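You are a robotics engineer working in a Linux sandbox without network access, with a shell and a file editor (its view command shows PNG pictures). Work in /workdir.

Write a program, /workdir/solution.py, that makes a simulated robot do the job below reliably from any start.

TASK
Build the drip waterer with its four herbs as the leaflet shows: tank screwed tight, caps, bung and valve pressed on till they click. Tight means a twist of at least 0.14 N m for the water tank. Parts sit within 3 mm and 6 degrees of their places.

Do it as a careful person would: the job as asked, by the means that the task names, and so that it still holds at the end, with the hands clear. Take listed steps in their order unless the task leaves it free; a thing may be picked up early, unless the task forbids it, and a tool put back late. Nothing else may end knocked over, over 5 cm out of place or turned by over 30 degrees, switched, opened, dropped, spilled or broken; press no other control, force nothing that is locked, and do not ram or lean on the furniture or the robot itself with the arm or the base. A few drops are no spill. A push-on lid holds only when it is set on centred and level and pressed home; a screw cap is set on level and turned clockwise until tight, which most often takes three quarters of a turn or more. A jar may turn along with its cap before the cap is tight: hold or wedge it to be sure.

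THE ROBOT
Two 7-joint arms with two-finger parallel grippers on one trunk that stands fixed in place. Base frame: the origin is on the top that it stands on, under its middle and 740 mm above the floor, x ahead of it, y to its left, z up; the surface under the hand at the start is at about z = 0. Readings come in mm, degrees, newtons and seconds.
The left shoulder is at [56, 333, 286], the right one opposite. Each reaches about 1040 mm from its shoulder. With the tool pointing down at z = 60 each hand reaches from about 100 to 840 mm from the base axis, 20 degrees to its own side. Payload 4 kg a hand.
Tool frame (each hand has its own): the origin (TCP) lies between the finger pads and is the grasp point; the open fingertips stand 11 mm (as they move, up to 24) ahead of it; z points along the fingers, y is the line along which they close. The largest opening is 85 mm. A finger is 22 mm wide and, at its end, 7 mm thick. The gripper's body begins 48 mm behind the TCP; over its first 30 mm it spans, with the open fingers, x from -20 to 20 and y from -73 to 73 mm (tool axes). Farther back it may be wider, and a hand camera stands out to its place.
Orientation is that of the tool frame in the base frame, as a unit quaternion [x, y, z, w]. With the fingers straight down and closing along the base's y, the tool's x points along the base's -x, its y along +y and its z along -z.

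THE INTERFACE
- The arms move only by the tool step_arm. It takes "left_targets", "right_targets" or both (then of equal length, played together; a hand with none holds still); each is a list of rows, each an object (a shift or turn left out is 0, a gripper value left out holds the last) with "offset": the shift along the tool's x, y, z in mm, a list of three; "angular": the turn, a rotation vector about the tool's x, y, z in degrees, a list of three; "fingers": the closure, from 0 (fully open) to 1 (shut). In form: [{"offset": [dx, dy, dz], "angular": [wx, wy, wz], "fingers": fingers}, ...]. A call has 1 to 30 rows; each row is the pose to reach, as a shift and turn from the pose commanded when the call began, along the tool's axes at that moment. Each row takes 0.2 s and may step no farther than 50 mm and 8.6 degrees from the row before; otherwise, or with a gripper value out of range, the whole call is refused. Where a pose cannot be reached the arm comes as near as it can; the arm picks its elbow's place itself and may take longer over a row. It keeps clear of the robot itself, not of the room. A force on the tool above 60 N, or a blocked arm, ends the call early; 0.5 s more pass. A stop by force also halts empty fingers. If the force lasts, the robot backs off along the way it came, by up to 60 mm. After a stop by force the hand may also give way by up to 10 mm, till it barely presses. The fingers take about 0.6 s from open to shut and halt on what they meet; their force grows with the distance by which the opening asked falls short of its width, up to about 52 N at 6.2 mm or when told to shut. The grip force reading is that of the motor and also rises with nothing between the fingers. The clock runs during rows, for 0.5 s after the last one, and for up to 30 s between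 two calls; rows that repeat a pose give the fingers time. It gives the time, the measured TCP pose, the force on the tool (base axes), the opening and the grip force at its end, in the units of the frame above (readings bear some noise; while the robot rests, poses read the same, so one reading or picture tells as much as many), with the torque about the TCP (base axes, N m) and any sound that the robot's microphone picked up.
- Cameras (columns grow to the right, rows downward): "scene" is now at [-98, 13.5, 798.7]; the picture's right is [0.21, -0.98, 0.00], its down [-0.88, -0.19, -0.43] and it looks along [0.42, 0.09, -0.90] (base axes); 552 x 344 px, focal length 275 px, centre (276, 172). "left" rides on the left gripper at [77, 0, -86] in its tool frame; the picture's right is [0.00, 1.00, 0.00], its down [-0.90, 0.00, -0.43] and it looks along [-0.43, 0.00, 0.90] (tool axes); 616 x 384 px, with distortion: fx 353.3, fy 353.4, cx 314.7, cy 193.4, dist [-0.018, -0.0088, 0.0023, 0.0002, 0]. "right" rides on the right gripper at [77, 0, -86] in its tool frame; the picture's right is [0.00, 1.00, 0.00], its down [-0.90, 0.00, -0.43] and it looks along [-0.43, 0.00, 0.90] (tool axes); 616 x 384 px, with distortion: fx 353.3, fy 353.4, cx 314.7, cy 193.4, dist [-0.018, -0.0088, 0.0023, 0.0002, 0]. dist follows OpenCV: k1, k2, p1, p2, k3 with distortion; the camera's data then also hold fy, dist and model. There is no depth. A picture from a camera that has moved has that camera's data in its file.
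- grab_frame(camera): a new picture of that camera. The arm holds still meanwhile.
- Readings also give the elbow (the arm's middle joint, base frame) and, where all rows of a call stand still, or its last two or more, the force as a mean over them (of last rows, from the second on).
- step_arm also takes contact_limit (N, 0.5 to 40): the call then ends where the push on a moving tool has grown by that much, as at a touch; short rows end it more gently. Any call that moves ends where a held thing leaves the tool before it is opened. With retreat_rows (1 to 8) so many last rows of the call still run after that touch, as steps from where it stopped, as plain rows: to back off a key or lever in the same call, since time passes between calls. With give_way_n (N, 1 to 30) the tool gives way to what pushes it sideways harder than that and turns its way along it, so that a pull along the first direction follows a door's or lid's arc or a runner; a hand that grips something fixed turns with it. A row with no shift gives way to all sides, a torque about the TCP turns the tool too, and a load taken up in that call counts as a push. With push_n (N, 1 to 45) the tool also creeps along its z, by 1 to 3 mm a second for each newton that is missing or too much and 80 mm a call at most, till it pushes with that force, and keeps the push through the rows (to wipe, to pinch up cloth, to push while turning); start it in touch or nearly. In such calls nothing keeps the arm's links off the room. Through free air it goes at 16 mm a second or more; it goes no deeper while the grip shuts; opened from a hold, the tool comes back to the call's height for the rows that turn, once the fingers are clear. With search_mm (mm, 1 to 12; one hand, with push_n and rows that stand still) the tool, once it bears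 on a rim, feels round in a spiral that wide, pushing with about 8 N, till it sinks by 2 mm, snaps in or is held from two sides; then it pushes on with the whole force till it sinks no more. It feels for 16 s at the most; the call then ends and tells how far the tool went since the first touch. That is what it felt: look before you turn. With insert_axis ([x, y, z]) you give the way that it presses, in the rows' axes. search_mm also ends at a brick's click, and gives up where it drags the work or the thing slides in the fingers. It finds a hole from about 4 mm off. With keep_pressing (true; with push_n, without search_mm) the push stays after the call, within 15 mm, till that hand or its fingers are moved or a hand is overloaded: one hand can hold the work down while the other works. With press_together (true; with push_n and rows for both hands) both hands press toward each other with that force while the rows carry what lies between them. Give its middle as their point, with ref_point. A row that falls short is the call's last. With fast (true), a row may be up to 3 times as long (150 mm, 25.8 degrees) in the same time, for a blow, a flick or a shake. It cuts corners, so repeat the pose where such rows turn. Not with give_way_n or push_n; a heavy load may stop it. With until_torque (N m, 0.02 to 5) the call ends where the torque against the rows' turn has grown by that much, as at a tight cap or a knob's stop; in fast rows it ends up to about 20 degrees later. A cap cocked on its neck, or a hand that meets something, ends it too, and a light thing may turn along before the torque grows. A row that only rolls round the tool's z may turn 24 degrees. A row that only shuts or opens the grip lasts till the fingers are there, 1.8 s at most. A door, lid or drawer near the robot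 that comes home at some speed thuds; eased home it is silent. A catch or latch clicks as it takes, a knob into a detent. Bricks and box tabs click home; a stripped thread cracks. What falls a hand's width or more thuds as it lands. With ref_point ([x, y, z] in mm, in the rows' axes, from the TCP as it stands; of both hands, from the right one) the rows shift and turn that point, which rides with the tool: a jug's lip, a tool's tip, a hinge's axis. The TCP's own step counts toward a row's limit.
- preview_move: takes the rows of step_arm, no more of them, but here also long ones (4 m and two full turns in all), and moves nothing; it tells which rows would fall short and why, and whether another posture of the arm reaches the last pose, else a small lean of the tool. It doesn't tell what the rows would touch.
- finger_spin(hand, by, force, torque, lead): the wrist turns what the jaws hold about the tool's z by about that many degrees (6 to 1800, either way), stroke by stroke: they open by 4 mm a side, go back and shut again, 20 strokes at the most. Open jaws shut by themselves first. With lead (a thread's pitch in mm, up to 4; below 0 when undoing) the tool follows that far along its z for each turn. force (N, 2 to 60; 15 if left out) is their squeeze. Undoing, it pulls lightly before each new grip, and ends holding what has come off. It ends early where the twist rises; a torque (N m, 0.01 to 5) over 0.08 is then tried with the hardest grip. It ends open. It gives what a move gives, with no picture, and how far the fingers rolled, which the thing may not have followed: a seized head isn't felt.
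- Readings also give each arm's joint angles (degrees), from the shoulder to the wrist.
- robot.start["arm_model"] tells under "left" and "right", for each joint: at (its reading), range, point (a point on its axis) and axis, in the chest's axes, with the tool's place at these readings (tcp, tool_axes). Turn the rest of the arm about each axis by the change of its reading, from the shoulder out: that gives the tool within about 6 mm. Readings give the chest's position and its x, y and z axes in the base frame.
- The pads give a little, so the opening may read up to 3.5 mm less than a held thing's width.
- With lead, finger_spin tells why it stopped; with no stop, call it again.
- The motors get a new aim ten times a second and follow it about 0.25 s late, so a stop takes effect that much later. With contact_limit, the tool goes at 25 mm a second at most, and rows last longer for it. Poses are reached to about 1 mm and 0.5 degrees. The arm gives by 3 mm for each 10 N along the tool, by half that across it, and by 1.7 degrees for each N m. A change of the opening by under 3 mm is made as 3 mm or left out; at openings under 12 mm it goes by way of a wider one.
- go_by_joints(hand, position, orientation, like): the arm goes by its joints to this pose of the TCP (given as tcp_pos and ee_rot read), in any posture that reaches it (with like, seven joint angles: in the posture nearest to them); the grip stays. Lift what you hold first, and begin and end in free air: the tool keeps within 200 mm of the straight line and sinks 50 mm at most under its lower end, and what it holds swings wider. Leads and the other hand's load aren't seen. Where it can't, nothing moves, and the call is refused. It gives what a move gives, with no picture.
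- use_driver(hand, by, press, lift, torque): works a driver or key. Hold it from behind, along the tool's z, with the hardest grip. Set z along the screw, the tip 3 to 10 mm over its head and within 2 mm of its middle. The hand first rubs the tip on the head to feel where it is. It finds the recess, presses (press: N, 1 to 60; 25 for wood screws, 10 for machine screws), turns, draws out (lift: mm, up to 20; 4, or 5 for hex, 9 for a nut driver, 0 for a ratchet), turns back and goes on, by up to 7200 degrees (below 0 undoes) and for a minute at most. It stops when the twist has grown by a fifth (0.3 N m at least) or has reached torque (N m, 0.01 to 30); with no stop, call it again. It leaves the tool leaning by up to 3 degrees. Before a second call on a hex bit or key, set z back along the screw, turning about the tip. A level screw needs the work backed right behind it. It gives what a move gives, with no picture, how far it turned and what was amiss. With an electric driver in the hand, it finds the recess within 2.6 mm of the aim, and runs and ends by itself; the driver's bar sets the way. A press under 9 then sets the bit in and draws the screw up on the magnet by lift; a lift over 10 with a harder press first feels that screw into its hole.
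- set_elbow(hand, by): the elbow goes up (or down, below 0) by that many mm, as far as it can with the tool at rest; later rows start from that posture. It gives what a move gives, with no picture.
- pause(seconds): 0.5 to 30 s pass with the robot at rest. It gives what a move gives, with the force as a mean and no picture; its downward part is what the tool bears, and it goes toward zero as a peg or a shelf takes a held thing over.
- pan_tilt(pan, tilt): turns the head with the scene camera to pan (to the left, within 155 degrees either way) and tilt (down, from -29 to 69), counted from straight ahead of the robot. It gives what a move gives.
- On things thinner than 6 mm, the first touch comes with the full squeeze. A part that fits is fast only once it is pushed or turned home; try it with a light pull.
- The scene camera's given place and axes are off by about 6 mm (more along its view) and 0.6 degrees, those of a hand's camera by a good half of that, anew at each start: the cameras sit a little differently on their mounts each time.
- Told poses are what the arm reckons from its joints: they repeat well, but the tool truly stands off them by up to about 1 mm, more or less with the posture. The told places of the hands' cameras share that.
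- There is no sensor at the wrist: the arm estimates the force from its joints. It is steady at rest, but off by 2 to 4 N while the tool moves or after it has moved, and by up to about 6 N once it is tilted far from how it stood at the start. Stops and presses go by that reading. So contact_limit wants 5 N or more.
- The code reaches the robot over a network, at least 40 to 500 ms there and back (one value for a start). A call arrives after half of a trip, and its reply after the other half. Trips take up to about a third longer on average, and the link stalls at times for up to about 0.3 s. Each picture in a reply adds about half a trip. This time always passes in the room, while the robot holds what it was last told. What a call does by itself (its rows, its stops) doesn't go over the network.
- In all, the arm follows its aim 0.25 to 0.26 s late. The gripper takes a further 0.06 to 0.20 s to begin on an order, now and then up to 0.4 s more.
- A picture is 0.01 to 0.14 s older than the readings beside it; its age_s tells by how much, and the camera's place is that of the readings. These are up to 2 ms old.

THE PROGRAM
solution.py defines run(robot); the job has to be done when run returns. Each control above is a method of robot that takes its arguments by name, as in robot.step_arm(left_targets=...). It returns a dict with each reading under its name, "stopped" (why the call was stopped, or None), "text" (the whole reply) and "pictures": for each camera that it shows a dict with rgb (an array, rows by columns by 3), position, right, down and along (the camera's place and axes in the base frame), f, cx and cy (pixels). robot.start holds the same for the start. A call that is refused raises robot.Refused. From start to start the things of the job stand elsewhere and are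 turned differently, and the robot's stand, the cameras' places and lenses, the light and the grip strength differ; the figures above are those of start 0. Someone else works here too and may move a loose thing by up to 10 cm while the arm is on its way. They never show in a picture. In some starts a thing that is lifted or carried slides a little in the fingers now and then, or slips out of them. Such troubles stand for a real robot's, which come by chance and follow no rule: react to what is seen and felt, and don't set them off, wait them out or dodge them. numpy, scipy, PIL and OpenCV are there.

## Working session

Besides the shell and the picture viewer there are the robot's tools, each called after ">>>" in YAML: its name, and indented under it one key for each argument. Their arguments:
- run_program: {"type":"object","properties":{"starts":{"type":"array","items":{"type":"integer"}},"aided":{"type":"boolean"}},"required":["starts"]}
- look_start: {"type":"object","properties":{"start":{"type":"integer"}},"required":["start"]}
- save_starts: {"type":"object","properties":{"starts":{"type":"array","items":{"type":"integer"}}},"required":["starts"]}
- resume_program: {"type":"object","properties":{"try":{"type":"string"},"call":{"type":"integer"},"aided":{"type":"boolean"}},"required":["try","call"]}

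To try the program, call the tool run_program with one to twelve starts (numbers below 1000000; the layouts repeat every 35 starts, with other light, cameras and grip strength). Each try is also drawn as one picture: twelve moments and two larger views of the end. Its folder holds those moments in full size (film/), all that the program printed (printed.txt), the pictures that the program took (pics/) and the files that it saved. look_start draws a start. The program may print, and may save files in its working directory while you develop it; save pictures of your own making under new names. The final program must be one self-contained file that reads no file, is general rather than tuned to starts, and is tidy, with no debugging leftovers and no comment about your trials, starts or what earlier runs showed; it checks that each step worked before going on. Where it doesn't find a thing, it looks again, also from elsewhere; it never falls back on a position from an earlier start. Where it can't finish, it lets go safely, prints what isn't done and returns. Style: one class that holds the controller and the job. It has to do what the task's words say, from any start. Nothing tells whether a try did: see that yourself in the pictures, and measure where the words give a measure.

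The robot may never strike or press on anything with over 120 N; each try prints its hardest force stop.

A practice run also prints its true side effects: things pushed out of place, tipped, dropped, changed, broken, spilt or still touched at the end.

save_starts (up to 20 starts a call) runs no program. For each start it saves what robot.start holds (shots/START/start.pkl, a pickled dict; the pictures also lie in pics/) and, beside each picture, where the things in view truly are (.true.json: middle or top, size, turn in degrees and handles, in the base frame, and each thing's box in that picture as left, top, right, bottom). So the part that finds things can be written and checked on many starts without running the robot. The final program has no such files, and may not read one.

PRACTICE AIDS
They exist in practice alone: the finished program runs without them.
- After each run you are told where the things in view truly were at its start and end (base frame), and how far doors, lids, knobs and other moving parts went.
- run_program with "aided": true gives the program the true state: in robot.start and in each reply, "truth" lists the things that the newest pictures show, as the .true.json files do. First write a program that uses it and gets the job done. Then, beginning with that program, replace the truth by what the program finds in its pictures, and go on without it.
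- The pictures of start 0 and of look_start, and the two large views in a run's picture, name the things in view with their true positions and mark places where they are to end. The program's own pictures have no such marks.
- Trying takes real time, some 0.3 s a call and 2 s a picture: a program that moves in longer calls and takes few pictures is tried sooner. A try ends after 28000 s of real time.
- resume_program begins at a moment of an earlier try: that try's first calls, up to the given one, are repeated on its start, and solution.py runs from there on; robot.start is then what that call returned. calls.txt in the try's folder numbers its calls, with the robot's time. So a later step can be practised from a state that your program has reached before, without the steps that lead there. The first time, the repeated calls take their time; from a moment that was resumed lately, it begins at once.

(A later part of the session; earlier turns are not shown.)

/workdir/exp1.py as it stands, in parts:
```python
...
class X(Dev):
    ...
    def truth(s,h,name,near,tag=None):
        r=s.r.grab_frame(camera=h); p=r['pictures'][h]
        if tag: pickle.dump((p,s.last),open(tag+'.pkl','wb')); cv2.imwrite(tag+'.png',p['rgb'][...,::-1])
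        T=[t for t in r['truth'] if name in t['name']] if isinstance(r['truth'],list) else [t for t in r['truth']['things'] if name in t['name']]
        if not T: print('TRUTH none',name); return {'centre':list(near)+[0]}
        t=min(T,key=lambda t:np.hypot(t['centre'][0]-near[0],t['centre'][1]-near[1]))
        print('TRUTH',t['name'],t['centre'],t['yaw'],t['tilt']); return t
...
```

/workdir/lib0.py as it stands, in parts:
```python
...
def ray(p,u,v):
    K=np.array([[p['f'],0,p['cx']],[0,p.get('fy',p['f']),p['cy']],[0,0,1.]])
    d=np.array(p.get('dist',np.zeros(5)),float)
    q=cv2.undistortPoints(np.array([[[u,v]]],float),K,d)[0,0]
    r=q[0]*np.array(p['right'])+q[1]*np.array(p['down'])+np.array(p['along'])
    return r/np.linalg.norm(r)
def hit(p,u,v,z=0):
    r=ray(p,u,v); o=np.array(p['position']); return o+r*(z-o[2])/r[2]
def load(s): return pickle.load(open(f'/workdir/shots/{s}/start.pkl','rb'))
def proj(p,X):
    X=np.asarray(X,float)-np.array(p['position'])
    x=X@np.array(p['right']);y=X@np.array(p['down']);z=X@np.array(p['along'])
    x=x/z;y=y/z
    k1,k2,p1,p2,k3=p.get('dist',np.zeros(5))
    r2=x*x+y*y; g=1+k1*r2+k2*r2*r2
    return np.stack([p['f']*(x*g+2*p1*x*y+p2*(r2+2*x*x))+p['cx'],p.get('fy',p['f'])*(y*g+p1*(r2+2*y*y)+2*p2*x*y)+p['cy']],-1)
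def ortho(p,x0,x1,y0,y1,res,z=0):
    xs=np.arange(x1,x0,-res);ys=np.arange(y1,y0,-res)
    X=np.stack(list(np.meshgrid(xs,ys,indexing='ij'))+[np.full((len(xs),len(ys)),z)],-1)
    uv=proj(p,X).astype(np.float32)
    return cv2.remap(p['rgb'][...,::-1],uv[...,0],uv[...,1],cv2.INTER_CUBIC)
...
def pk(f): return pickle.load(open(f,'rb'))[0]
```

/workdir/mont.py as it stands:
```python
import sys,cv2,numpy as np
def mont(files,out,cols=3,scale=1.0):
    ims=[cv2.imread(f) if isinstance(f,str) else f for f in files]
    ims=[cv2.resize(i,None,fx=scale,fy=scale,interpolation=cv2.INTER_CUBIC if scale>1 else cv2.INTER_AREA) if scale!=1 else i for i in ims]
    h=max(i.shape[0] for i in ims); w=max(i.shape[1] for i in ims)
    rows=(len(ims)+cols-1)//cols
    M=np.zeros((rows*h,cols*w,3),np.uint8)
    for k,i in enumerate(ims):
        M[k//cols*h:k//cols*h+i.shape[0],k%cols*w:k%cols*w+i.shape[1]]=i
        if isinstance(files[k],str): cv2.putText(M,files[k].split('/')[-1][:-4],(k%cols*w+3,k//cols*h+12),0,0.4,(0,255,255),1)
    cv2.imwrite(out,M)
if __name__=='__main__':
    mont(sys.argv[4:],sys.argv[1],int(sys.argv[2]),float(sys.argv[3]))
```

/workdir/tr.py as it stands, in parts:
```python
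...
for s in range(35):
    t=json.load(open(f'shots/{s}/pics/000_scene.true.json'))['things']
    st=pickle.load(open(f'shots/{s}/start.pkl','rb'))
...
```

View /workdir/tmp/a.png

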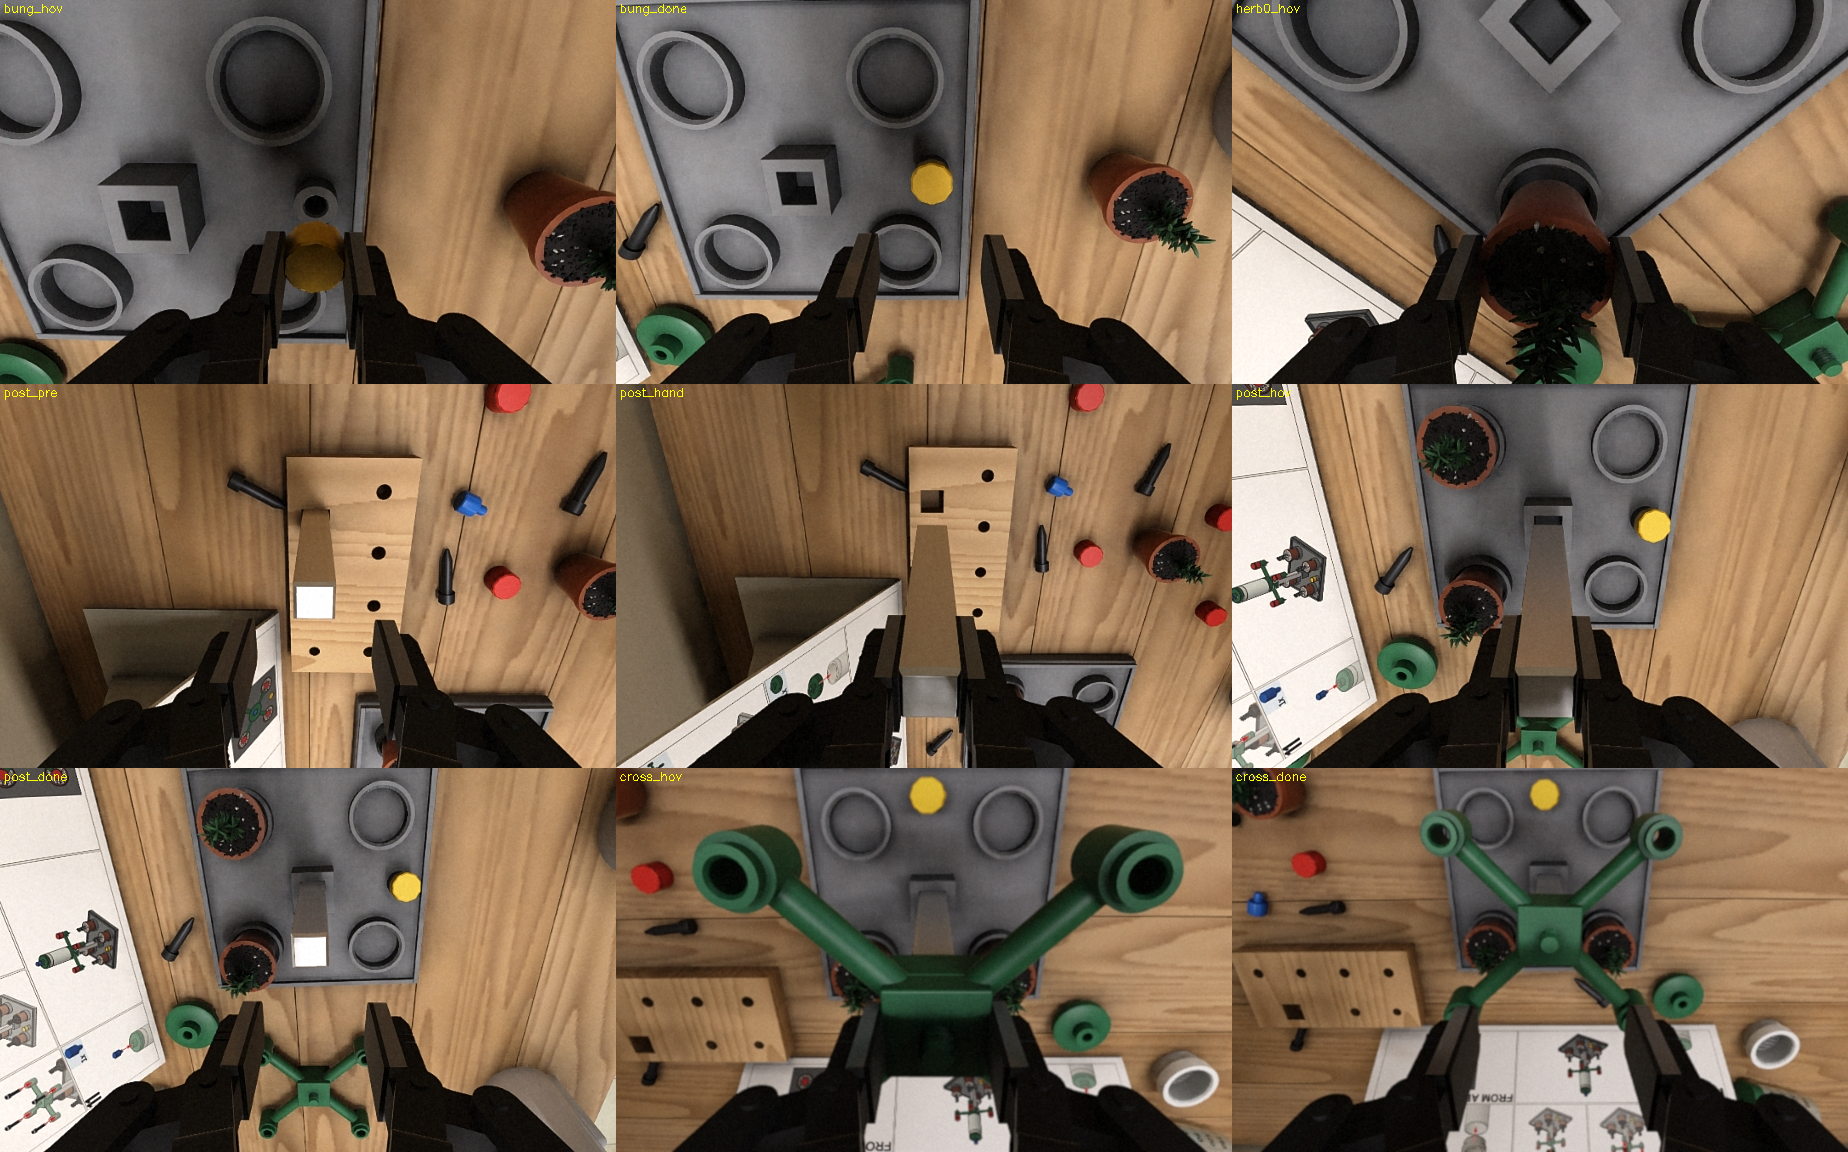

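```bash
cd /workdir && cat > t_room.py <<'E'
from lib0 import *
import json
from mont import mont
ims=[]
for s in range(35):
    st=load(s); T=json.load(open(f'shots/{s}/pics/000_scene.true.json'))['things']
    post=[t for t in T if 'post' in t['name']]
    px,py=post[0]['centre'][:2] if post else (462,0)
    im=ortho(st['pictures']['scene'],px-560,px+330,py-330,py+1150,4.0)
    for y in (0,750): cv2.line(im,(int((1150-y)/4),0),(int((1150-y)/4),999),(255,255,0))
    cv2.line(im,(0,82),(999,82),(255,255,0))
    cv2.putText(im,str(s)+('' if post else '?'),(3,14),0,0.5,(0,255,255),1)
    ims.append(im)
mont(ims,'tmp/a.png',5,1)
E
python3 t_room.py
```

```text
(no output)
```

View /workdir/tmp/a.png

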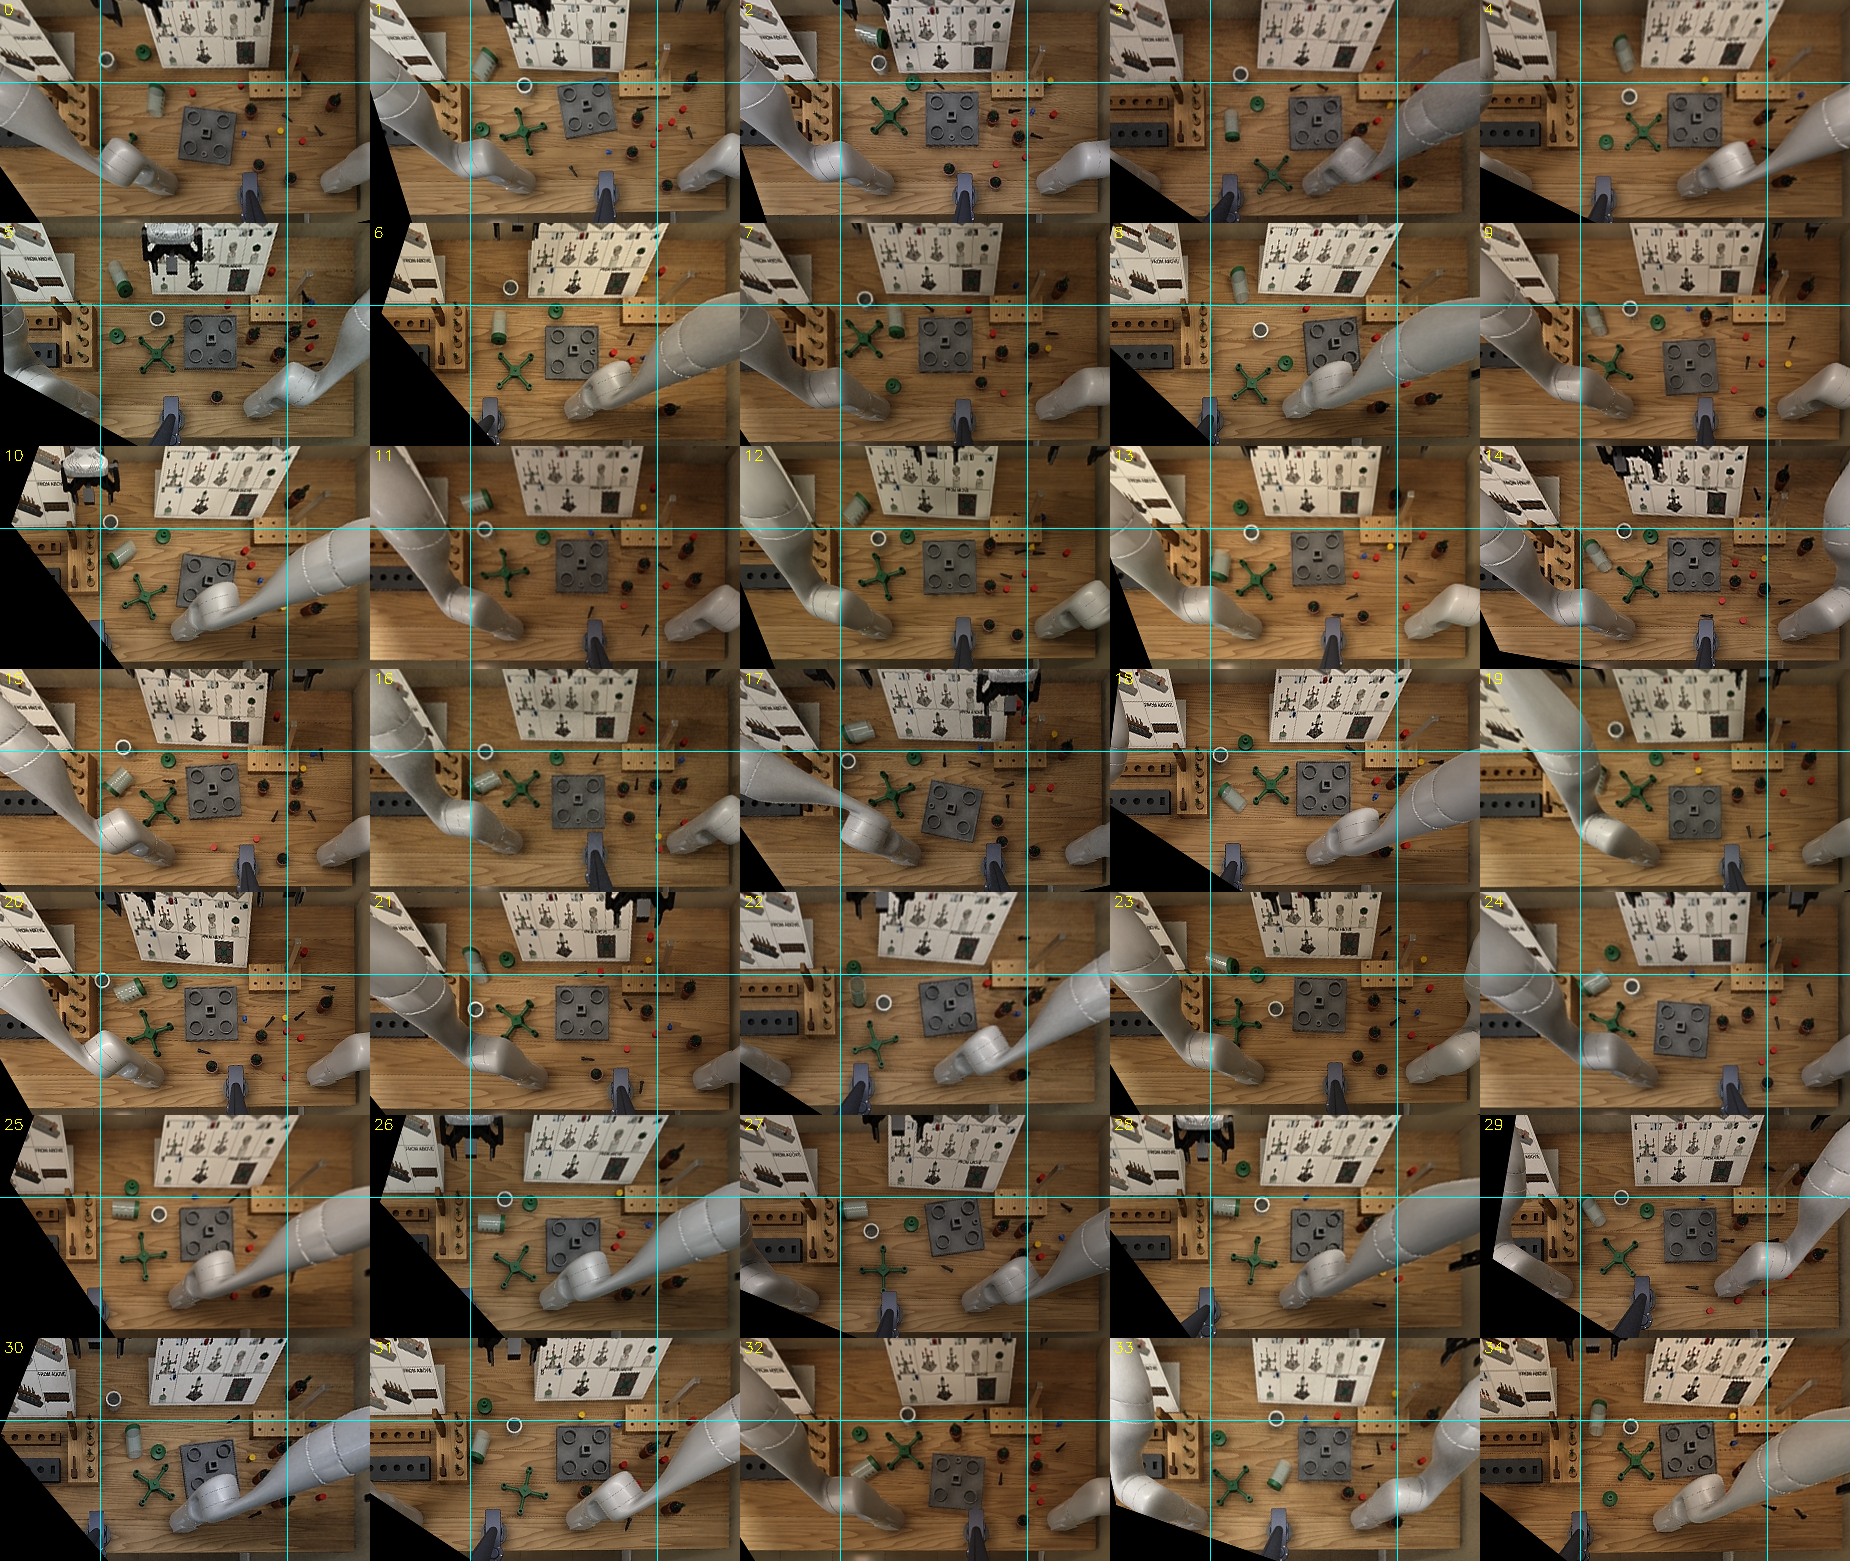

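```bash
cd /workdir && python3 - <<'E'
from lib0 import *
import json
st=load(0); m=st['arm_model']['right']
print(m['range']); print(m['point']); print(m['axis']); print(st['pictures']['left'].keys())
rows=[]
for s in range(35):
    st=load(s); r=[]
    for c in('scene','left','right'):
        p=st['pictures'][c]; im=p['rgb'].astype(float); L=np.log(cv2.GaussianBlur(im,(0,0),1)+4)
        xs,ys=np.meshgrid(np.arange(0,650,7.),np.arange(-400,100,7.)); uv=proj(p,np.stack([xs,ys+(0 if c!='left' else 400),0*xs],-1)).reshape(-1,2)
        ok=(uv[:,0]>0)&(uv[:,0]<im.shape[1]-1)&(uv[:,1]>0)&(uv[:,1]<im.shape[0]-1); v=L[uv[ok,1].astype(int),uv[ok,0].astype(int)]
        w=v[(v[:,0]-v[:,2]>0.45)]
        r.append(f"{c[0]} u{np.median(w[:,0]-w[:,1]):.2f} v{np.median(w[:,2]-w[:,1]):.2f} G{np.exp(np.median(w[:,1])):.0f} {len(w)/len(v):.2f}")
    print(s,' | '.join(r))
E
python3 mont.py tmp/a.png 4 0.75 shots/{3,5,7,13,19,30,32,33}/pics/000_{left,right}.png
```

```text
[[-175.0, 175.0], [-126.0, 126.0], [-175.0, 175.0], [2.0, 145.0], [-175.0, 175.0], [-117.0, 117.0], [-175.0, 175.0]]
[[60.0, -330.0, -128.3], [61.2, -335.2, 0.0], [151.4, -321.8, 189.7], [236.3, -297.4, 380.8], [378.0, -155.0, 324.9], [451.9, -85.0, 295.8], [451.9, -84.8, 128.3]]
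[[0.0, 0.0, 1.0], [-0.2158, 0.9764, 0.0], [-0.4224, -0.0934, -0.9016], [-0.6246, 0.7508, 0.2149], [-0.6991, -0.6602, 0.2746], [-0.6866, 0.727, -0.0001], [-0.0005, -0.0003, 1.0]]
dict_keys(['position', 'right', 'down', 'along', 'f', 'cx', 'cy', 'fy', 'dist', 'model', 'age_s', 'rgb'])
0 s u0.30 v-0.46 G76 0.82 | l u0.23 v-0.40 G95 0.60 | r u0.25 v-0.41 G85 0.82
1 s u0.28 v-0.43 G94 0.75 | l u0.28 v-0.41 G102 0.46 | r u0.24 v-0.40 G100 0.77
2 s u0.28 v-0.37 G86 0.68 | l u0.28 v-0.37 G88 0.56 | r u0.28 v-0.37 G97 0.66
3 s u0.32 v-0.43 G83 0.63 | l u0.31 v-0.47 G72 0.69 | r u0.26 v-0.40 G121 0.30
4 s u0.32 v-0.46 G93 0.69 | l u0.36 v-0.53 G80 0.84 | r u0.31 v-0.45 G106 0.70
5 s u0.22 v-0.40 G93 0.54 | l u0.32 v-0.46 G104 0.68 | r u0.22 v-0.37 G111 0.74
6 s u0.30 v-0.51 G104 0.63 | l u0.30 v-0.50 G79 0.80 | r u0.26 v-0.42 G104 0.30
7 s u0.34 v-0.54 G67 0.75 | l u0.32 v-0.53 G83 0.55 | r u0.26 v-0.48 G90 0.71
8 s u0.29 v-0.47 G100 0.77 | l u0.35 v-0.52 G89 0.53 | r u0.32 v-0.47 G132 0.67
9 s u0.35 v-0.51 G84 0.72 | l u0.36 v-0.51 G95 0.68 | r u0.34 v-0.48 G79 0.70
10 s u0.28 v-0.46 G103 0.72 | l u0.27 v-0.48 G70 0.66 | r u0.26 v-0.39 G150 0.58
11 s u0.37 v-0.55 G67 0.73 | l u0.33 v-0.53 G92 0.57 | r u0.35 v-0.55 G83 0.80
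12 s u0.33 v-0.57 G73 0.75 | l u0.30 v-0.48 G81 0.42 | r u0.34 v-0.54 G91 0.75
13 s u0.35 v-0.54 G99 0.74 | l u0.34 v-0.55 G104 0.57 | r u0.39 v-0.61 G84 0.71
14 s u0.34 v-0.47 G75 0.72 | l u0.32 v-0.44 G91 0.56 | r u0.32 v-0.48 G82 0.89
15 s u0.33 v-0.50 G86 0.81 | l u0.29 v-0.46 G96 0.47 | r u0.34 v-0.51 G76 0.81
16 s u0.31 v-0.51 G78 0.69 | l u0.34 v-0.55 G83 0.53 | r u0.28 v-0.48 G80 0.75
17 s u0.33 v-0.49 G62 0.81 | l u0.31 v-0.49 G82 0.63 | r u0.31 v-0.49 G79 0.79
18 s u0.30 v-0.44 G101 0.66 | l u0.32 v-0.47 G87 0.75 | r u0.28 v-0.37 G126 0.35
19 s u0.31 v-0.54 G76 0.82 | l u0.29 v-0.50 G80 0.56 | r u0.31 v-0.51 G69 0.82
20 s u0.32 v-0.48 G86 0.78 | l u0.29 v-0.46 G89 0.48 | r u0.32 v-0.48 G78 0.81
21 s u0.34 v-0.52 G75 0.84 | l u0.33 v-0.48 G88 0.57 | r u0.31 v-0.51 G71 0.83
22 s u0.27 v-0.39 G93 0.60 | l u0.32 v-0.44 G93 0.68 | r u0.21 v-0.34 G116 0.43
23 s u0.37 v-0.56 G67 0.75 | l u0.36 v-0.56 G73 0.56 | r u0.35 v-0.55 G89 0.87
24 s u0.31 v-0.46 G82 0.84 | l u0.27 v-0.43 G101 0.57 | r u0.31 v-0.48 G84 0.85
25 s u0.31 v-0.47 G100 0.74 | l u0.35 v-0.52 G82 0.53 | r u0.20 v-0.27 G7 0.01
26 s u0.26 v-0.41 G88 0.73 | l u0.20 v-0.39 G73 0.62 | r u0.20 v-0.35 G147 0.89
27 s u0.31 v-0.44 G78 0.57 | l u0.31 v-0.48 G82 0.77 | r u0.29 v-0.39 G102 0.40
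28 s u0.29 v-0.46 G97 0.72 | l u0.36 v-0.52 G74 0.67 | r u0.26 v-0.42 G118 0.56
29 s u0.32 v-0.45 G81 0.52 | l u0.29 v-0.49 G79 0.68 | r u0.26 v-0.40 G89 0.60
30 s u0.24 v-0.33 G90 0.69 | l u0.22 v-0.36 G82 0.56 | r u0.19 v-0.30 G107 0.23
31 s u0.27 v-0.40 G98 0.68 | l u0.27 v-0.44 G93 0.66 | r u0.24 v-0.39 G113 0.70
32 s u0.41 v-0.57 G63 0.78 | l u0.35 v-0.56 G72 0.67 | r u0.37 v-0.57 G71 0.80
33 s u0.27 v-0.42 G110 0.57 | l u0.31 v-0.47 G104 0.71 | r u0.26 v-0.37 G109 0.61
34 s u0.37 v-0.55 G85 0.79 | l u0.40 v-0.54 G79 0.64 | r u0.35 v-0.52 G103 0.63
```

View /workdir/tmp/a.png

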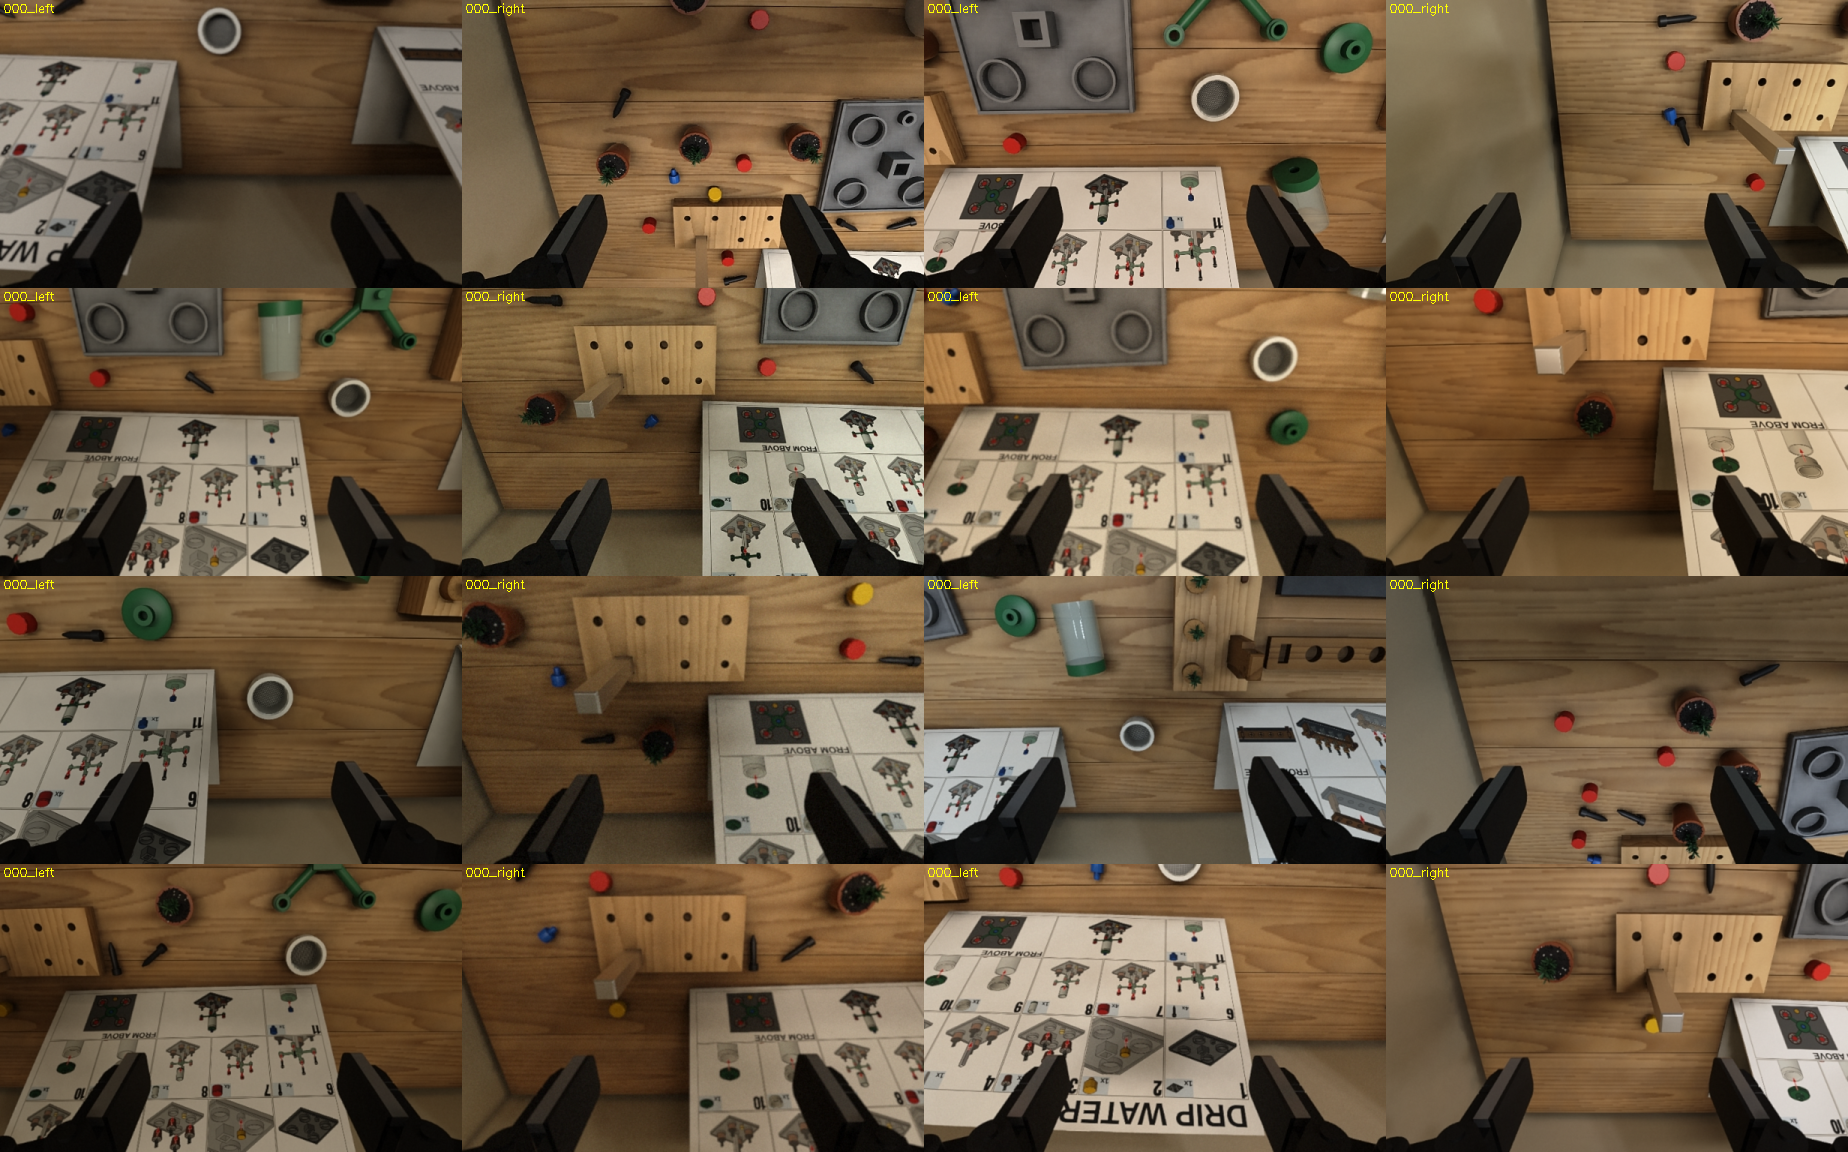

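```bash
cd /workdir && python3 - <<'E'
from lib0 import *
from scipy.optimize import least_squares
np.set_printoptions(precision=1,suppress=True)
def tri(obs):
    A=np.zeros((3,3));b=np.zeros(3)
    for p,u,v in obs:
        r=ray(p,u,v); M=np.eye(3)-np.outer(r,r); A+=M;b+=M@np.array(p['position'])
    return np.linalg.solve(A,b)
a=pk('runs/011_start2/post_pre.pkl'); b=pk('runs/011_start2/post_hand.pkl'); c=pk('runs/011_start2/cross_done.pkl')
post=np.array([462,-255,0])
print('h1',tri([(a,384,108),(b,371.5,92),(c,156,204)])-post)
print('h2',tri([(a,378.5,168.5),(b,368,143),(c,111,204)])-post)
print('h3',tri([(a,373.5,221.5),(b,364.5,188),(c,65.5,204)])-post)
print('h4',tri([(b,361.5,229),(c,20,204)])-post)
for z in (28,30,32):
  print(z,[ (hit(a,u,v,z)-post)[:2] for u,v in[(384,108),(378.5,168.5),(373.5,221.5),(314,267),(287,73),(421,74),(292,287)]])
  print(z,[ (hit(c,u,v,z)-post)[:2] for u,v in[(156,204),(111,204),(65.5,204),(20,204),(66,244),(26,243)]])
# leaflet from scene pictures
for s in (7,33,12): 
    p=load(s)['pictures']['scene']; cv2.imwrite(f'tmp/l{s}.png',cv2.resize(p['rgb'][...,::-1],None,fx=2,fy=2,interpolation=cv2.INTER_CUBIC))
E
python3 mont.py tmp/a.png 2 0.8 tmp/l7.png tmp/l33.png;  python3 mont.py tmp/b.png 3 1 shots/3/pics/000_{left,scene}.png shots/30/pics/000_left.png shots/33/pics/000_{left,right,scene}.png
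```

```text
h1 [-46.2  24.2 -82.7]
h2 [-50.1  45.5  -9.8]
h3 [-52.8  57.2  54.8]
h4 [-65.4  62.6 108.2]
28 [array([-51.5, -22.5]), array([-51.1,  25.6]), array([-50.7,  74.3]), array([  0.4, 122.2]), array([ 19.6, -47.3]), array([-76. , -46.9]), array([ 21.1, 145.4])]
28 [array([-52.1, 131.1]), array([-52.2,  81.1]), array([-52.3,  29.9]), array([-52.4, -22.3]), array([ 0.3, 14.4]), array([ -0.9, -33.6])]
30 [array([-51.1, -22.9]), array([-50.8,  24.9]), array([-50.3,  73.2]), array([  0.4, 120.7]), array([ 19.5, -47.5]), array([-75.4, -47.1]), array([ 21. , 143.7])]
30 [array([-53.1, 132.1]), array([-53.2,  82.4]), array([-53.3,  31.5]), array([-53.5, -20.4]), array([-1. , 16.1]), array([ -2.3, -31.7])]
32 [array([-50.7, -23.3]), array([-50.4,  24.1]), array([-49.9,  72. ]), array([  0.4, 119.2]), array([ 19.3, -47.7]), array([-74.8, -47.3]), array([ 20.8, 142. ])]
32 [array([-54.1, 133.1]), array([-54.2,  83.7]), array([-54.4,  33.1]), array([-54.5, -18.5]), array([-2.4, 17.8]), array([ -3.6, -29.7])]
```

View /workdir/tmp/b.png

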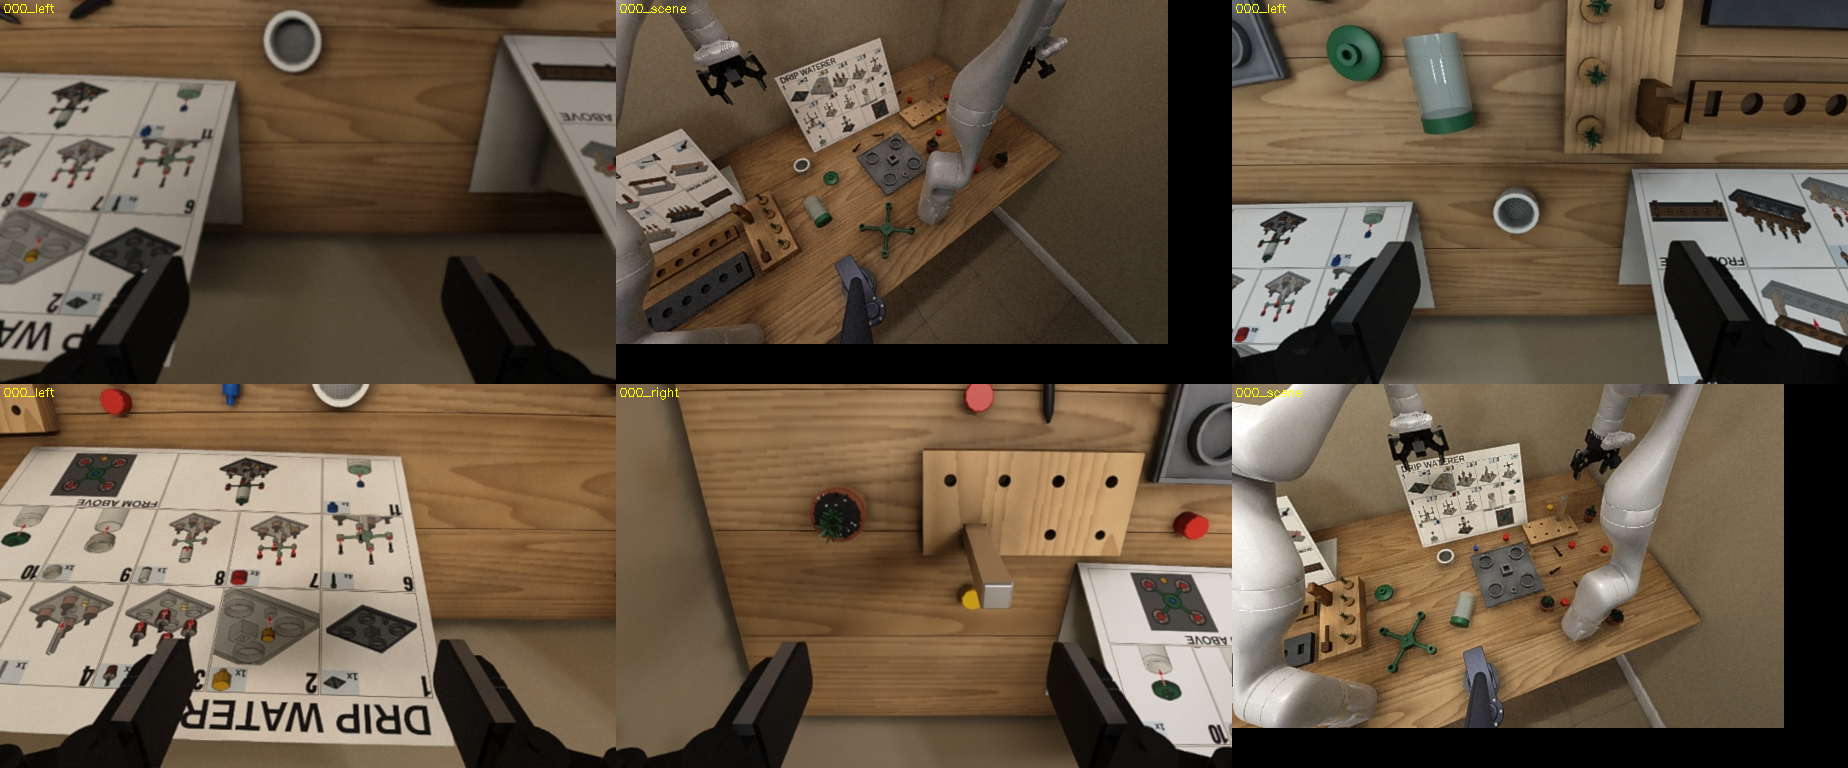

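```bash
cd /workdir && python3 - <<'E'
from lib0 import *
import json
np.set_printoptions(precision=1,suppress=True)
def tri(obs):
    A=np.zeros((3,3));b=np.zeros(3)
    for p,u,v in obs:
        r=ray(p,u,v); M=np.eye(3)-np.outer(r,r); A+=M;b+=M@np.array(p['position'])
    return np.linalg.solve(A,b)
def post(s): return np.array([t for t in json.load(open(f'shots/{s}/pics/000_scene.true.json'))['things'] if 'post' in t['name']][0]['centre'])*[1,1,0]
P=load(3)['pictures']; o=post(3); s,l=P['scene'],P['left']
print('BL',hit(s,198,151)-o,hit(l,235,81)-o,'BR',hit(s,286,117)-o,'backL',hit(l,241,222)-o,'TL',tri([(s,158,77),(l,171,363)])-o,'edge',hit(l,300,235)-o)
print('other BR',hit(l,503,36)-o,hit(l,469,191)-o)
P=load(33)['pictures']; o=post(33); s,l,r=P['scene'],P['left'],P['right']
print('BL',hit(s,191,162)-o,hit(l,402,73)-o,'BR',hit(s,294,143)-o,hit(l,33,63)-o,hit(r,462,179)-o,'backR',hit(r,430,311)-o,'TL',tri([(s,163,74),(l,458,357)])-o)
print('edges',hit(r,130,331)-o,hit(r,400,333)-o,hit(r,63,5)-o,hit(r,130,280)-o)
for z in (28,30,32):print(z,[(hit(r,u,v,z)-o)[:2] for u,v in[(334,96),(388,96),(442,97),(495,97),(434,150),(484,150),(307,66),(528,69),(307,170),(504,172)]])
P=load(30)['pictures']; o=post(30); l=P['left']
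print('BL',hit(l,181,202)-o,hit(l,203,307)-o,'other',hit(l,400,169)-o,hit(l,386,283)-o,'rack',hit(l,332,152,30)-o,hit(l,333,3,30)-o,hit(l,430,152,30)-o)
E
```

```text
BL [ 63.7 560.    0. ] [ 65.2 542.7   0. ] BR [  4.9 160.6   0. ] backL [258.  532.7   0. ] TL [174.5 556.7 291.2] edge [279.7 615.9   0. ]
other BR [ 15.1 850.7   0. ] [209.6 847.3   0. ]
BL [ 80.9 557.7   0. ] [ 52.5 540.6   0. ] BR [ 37.4 148.1   0. ] [ 38.8 115.4   0. ] [ 43.6 115.9   0. ] backR [233.3 107.8   0. ] TL [186.3 530.9 295.1]
edges [ 270.8 -298.9    0. ] [273.   72.2   0. ] [-127.2 -272.1    0. ] [ 182.6 -278.6    0. ]
28 [array([-49.8, -27.6]), array([-49.9,  21.4]), array([-49.3,  70.6]), array([-49.7, 119.1]), array([ 1.2, 70.5]), array([  1. , 119.2]), array([-75.6, -51.8]), array([-74.4, 143.5]), array([ 22.3, -52.6]), array([ 23.9, 144.1])]
30 [array([-50.1, -27.7]), array([-50.3,  21. ]), array([-49.6,  69.9]), array([-50. , 118.1]), array([ 0.6, 69.8]), array([  0.3, 118.2]), array([-75.8, -51.8]), array([-74.6, 142.3]), array([ 21.5, -52.5]), array([ 23., 143.])]
32 [array([-50.5, -27.8]), array([-50.6,  20.6]), array([-50. ,  69.2]), array([-50.4, 117.1]), array([-0.1, 69.1]), array([ -0.4, 117.2]), array([-76. , -51.7]), array([-74.8, 141.2]), array([ 20.7, -52.5]), array([ 22.2, 141.8])]
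BL [ 56.6 547.2   0. ] [246.  551.7   0. ] other [  7.9 844.2   0. ] [197.2 842.1   0. ] rack [-25.8 752.4  30. ] [-184.8  750.2   30. ] [-26.  870.3  30. ]
```

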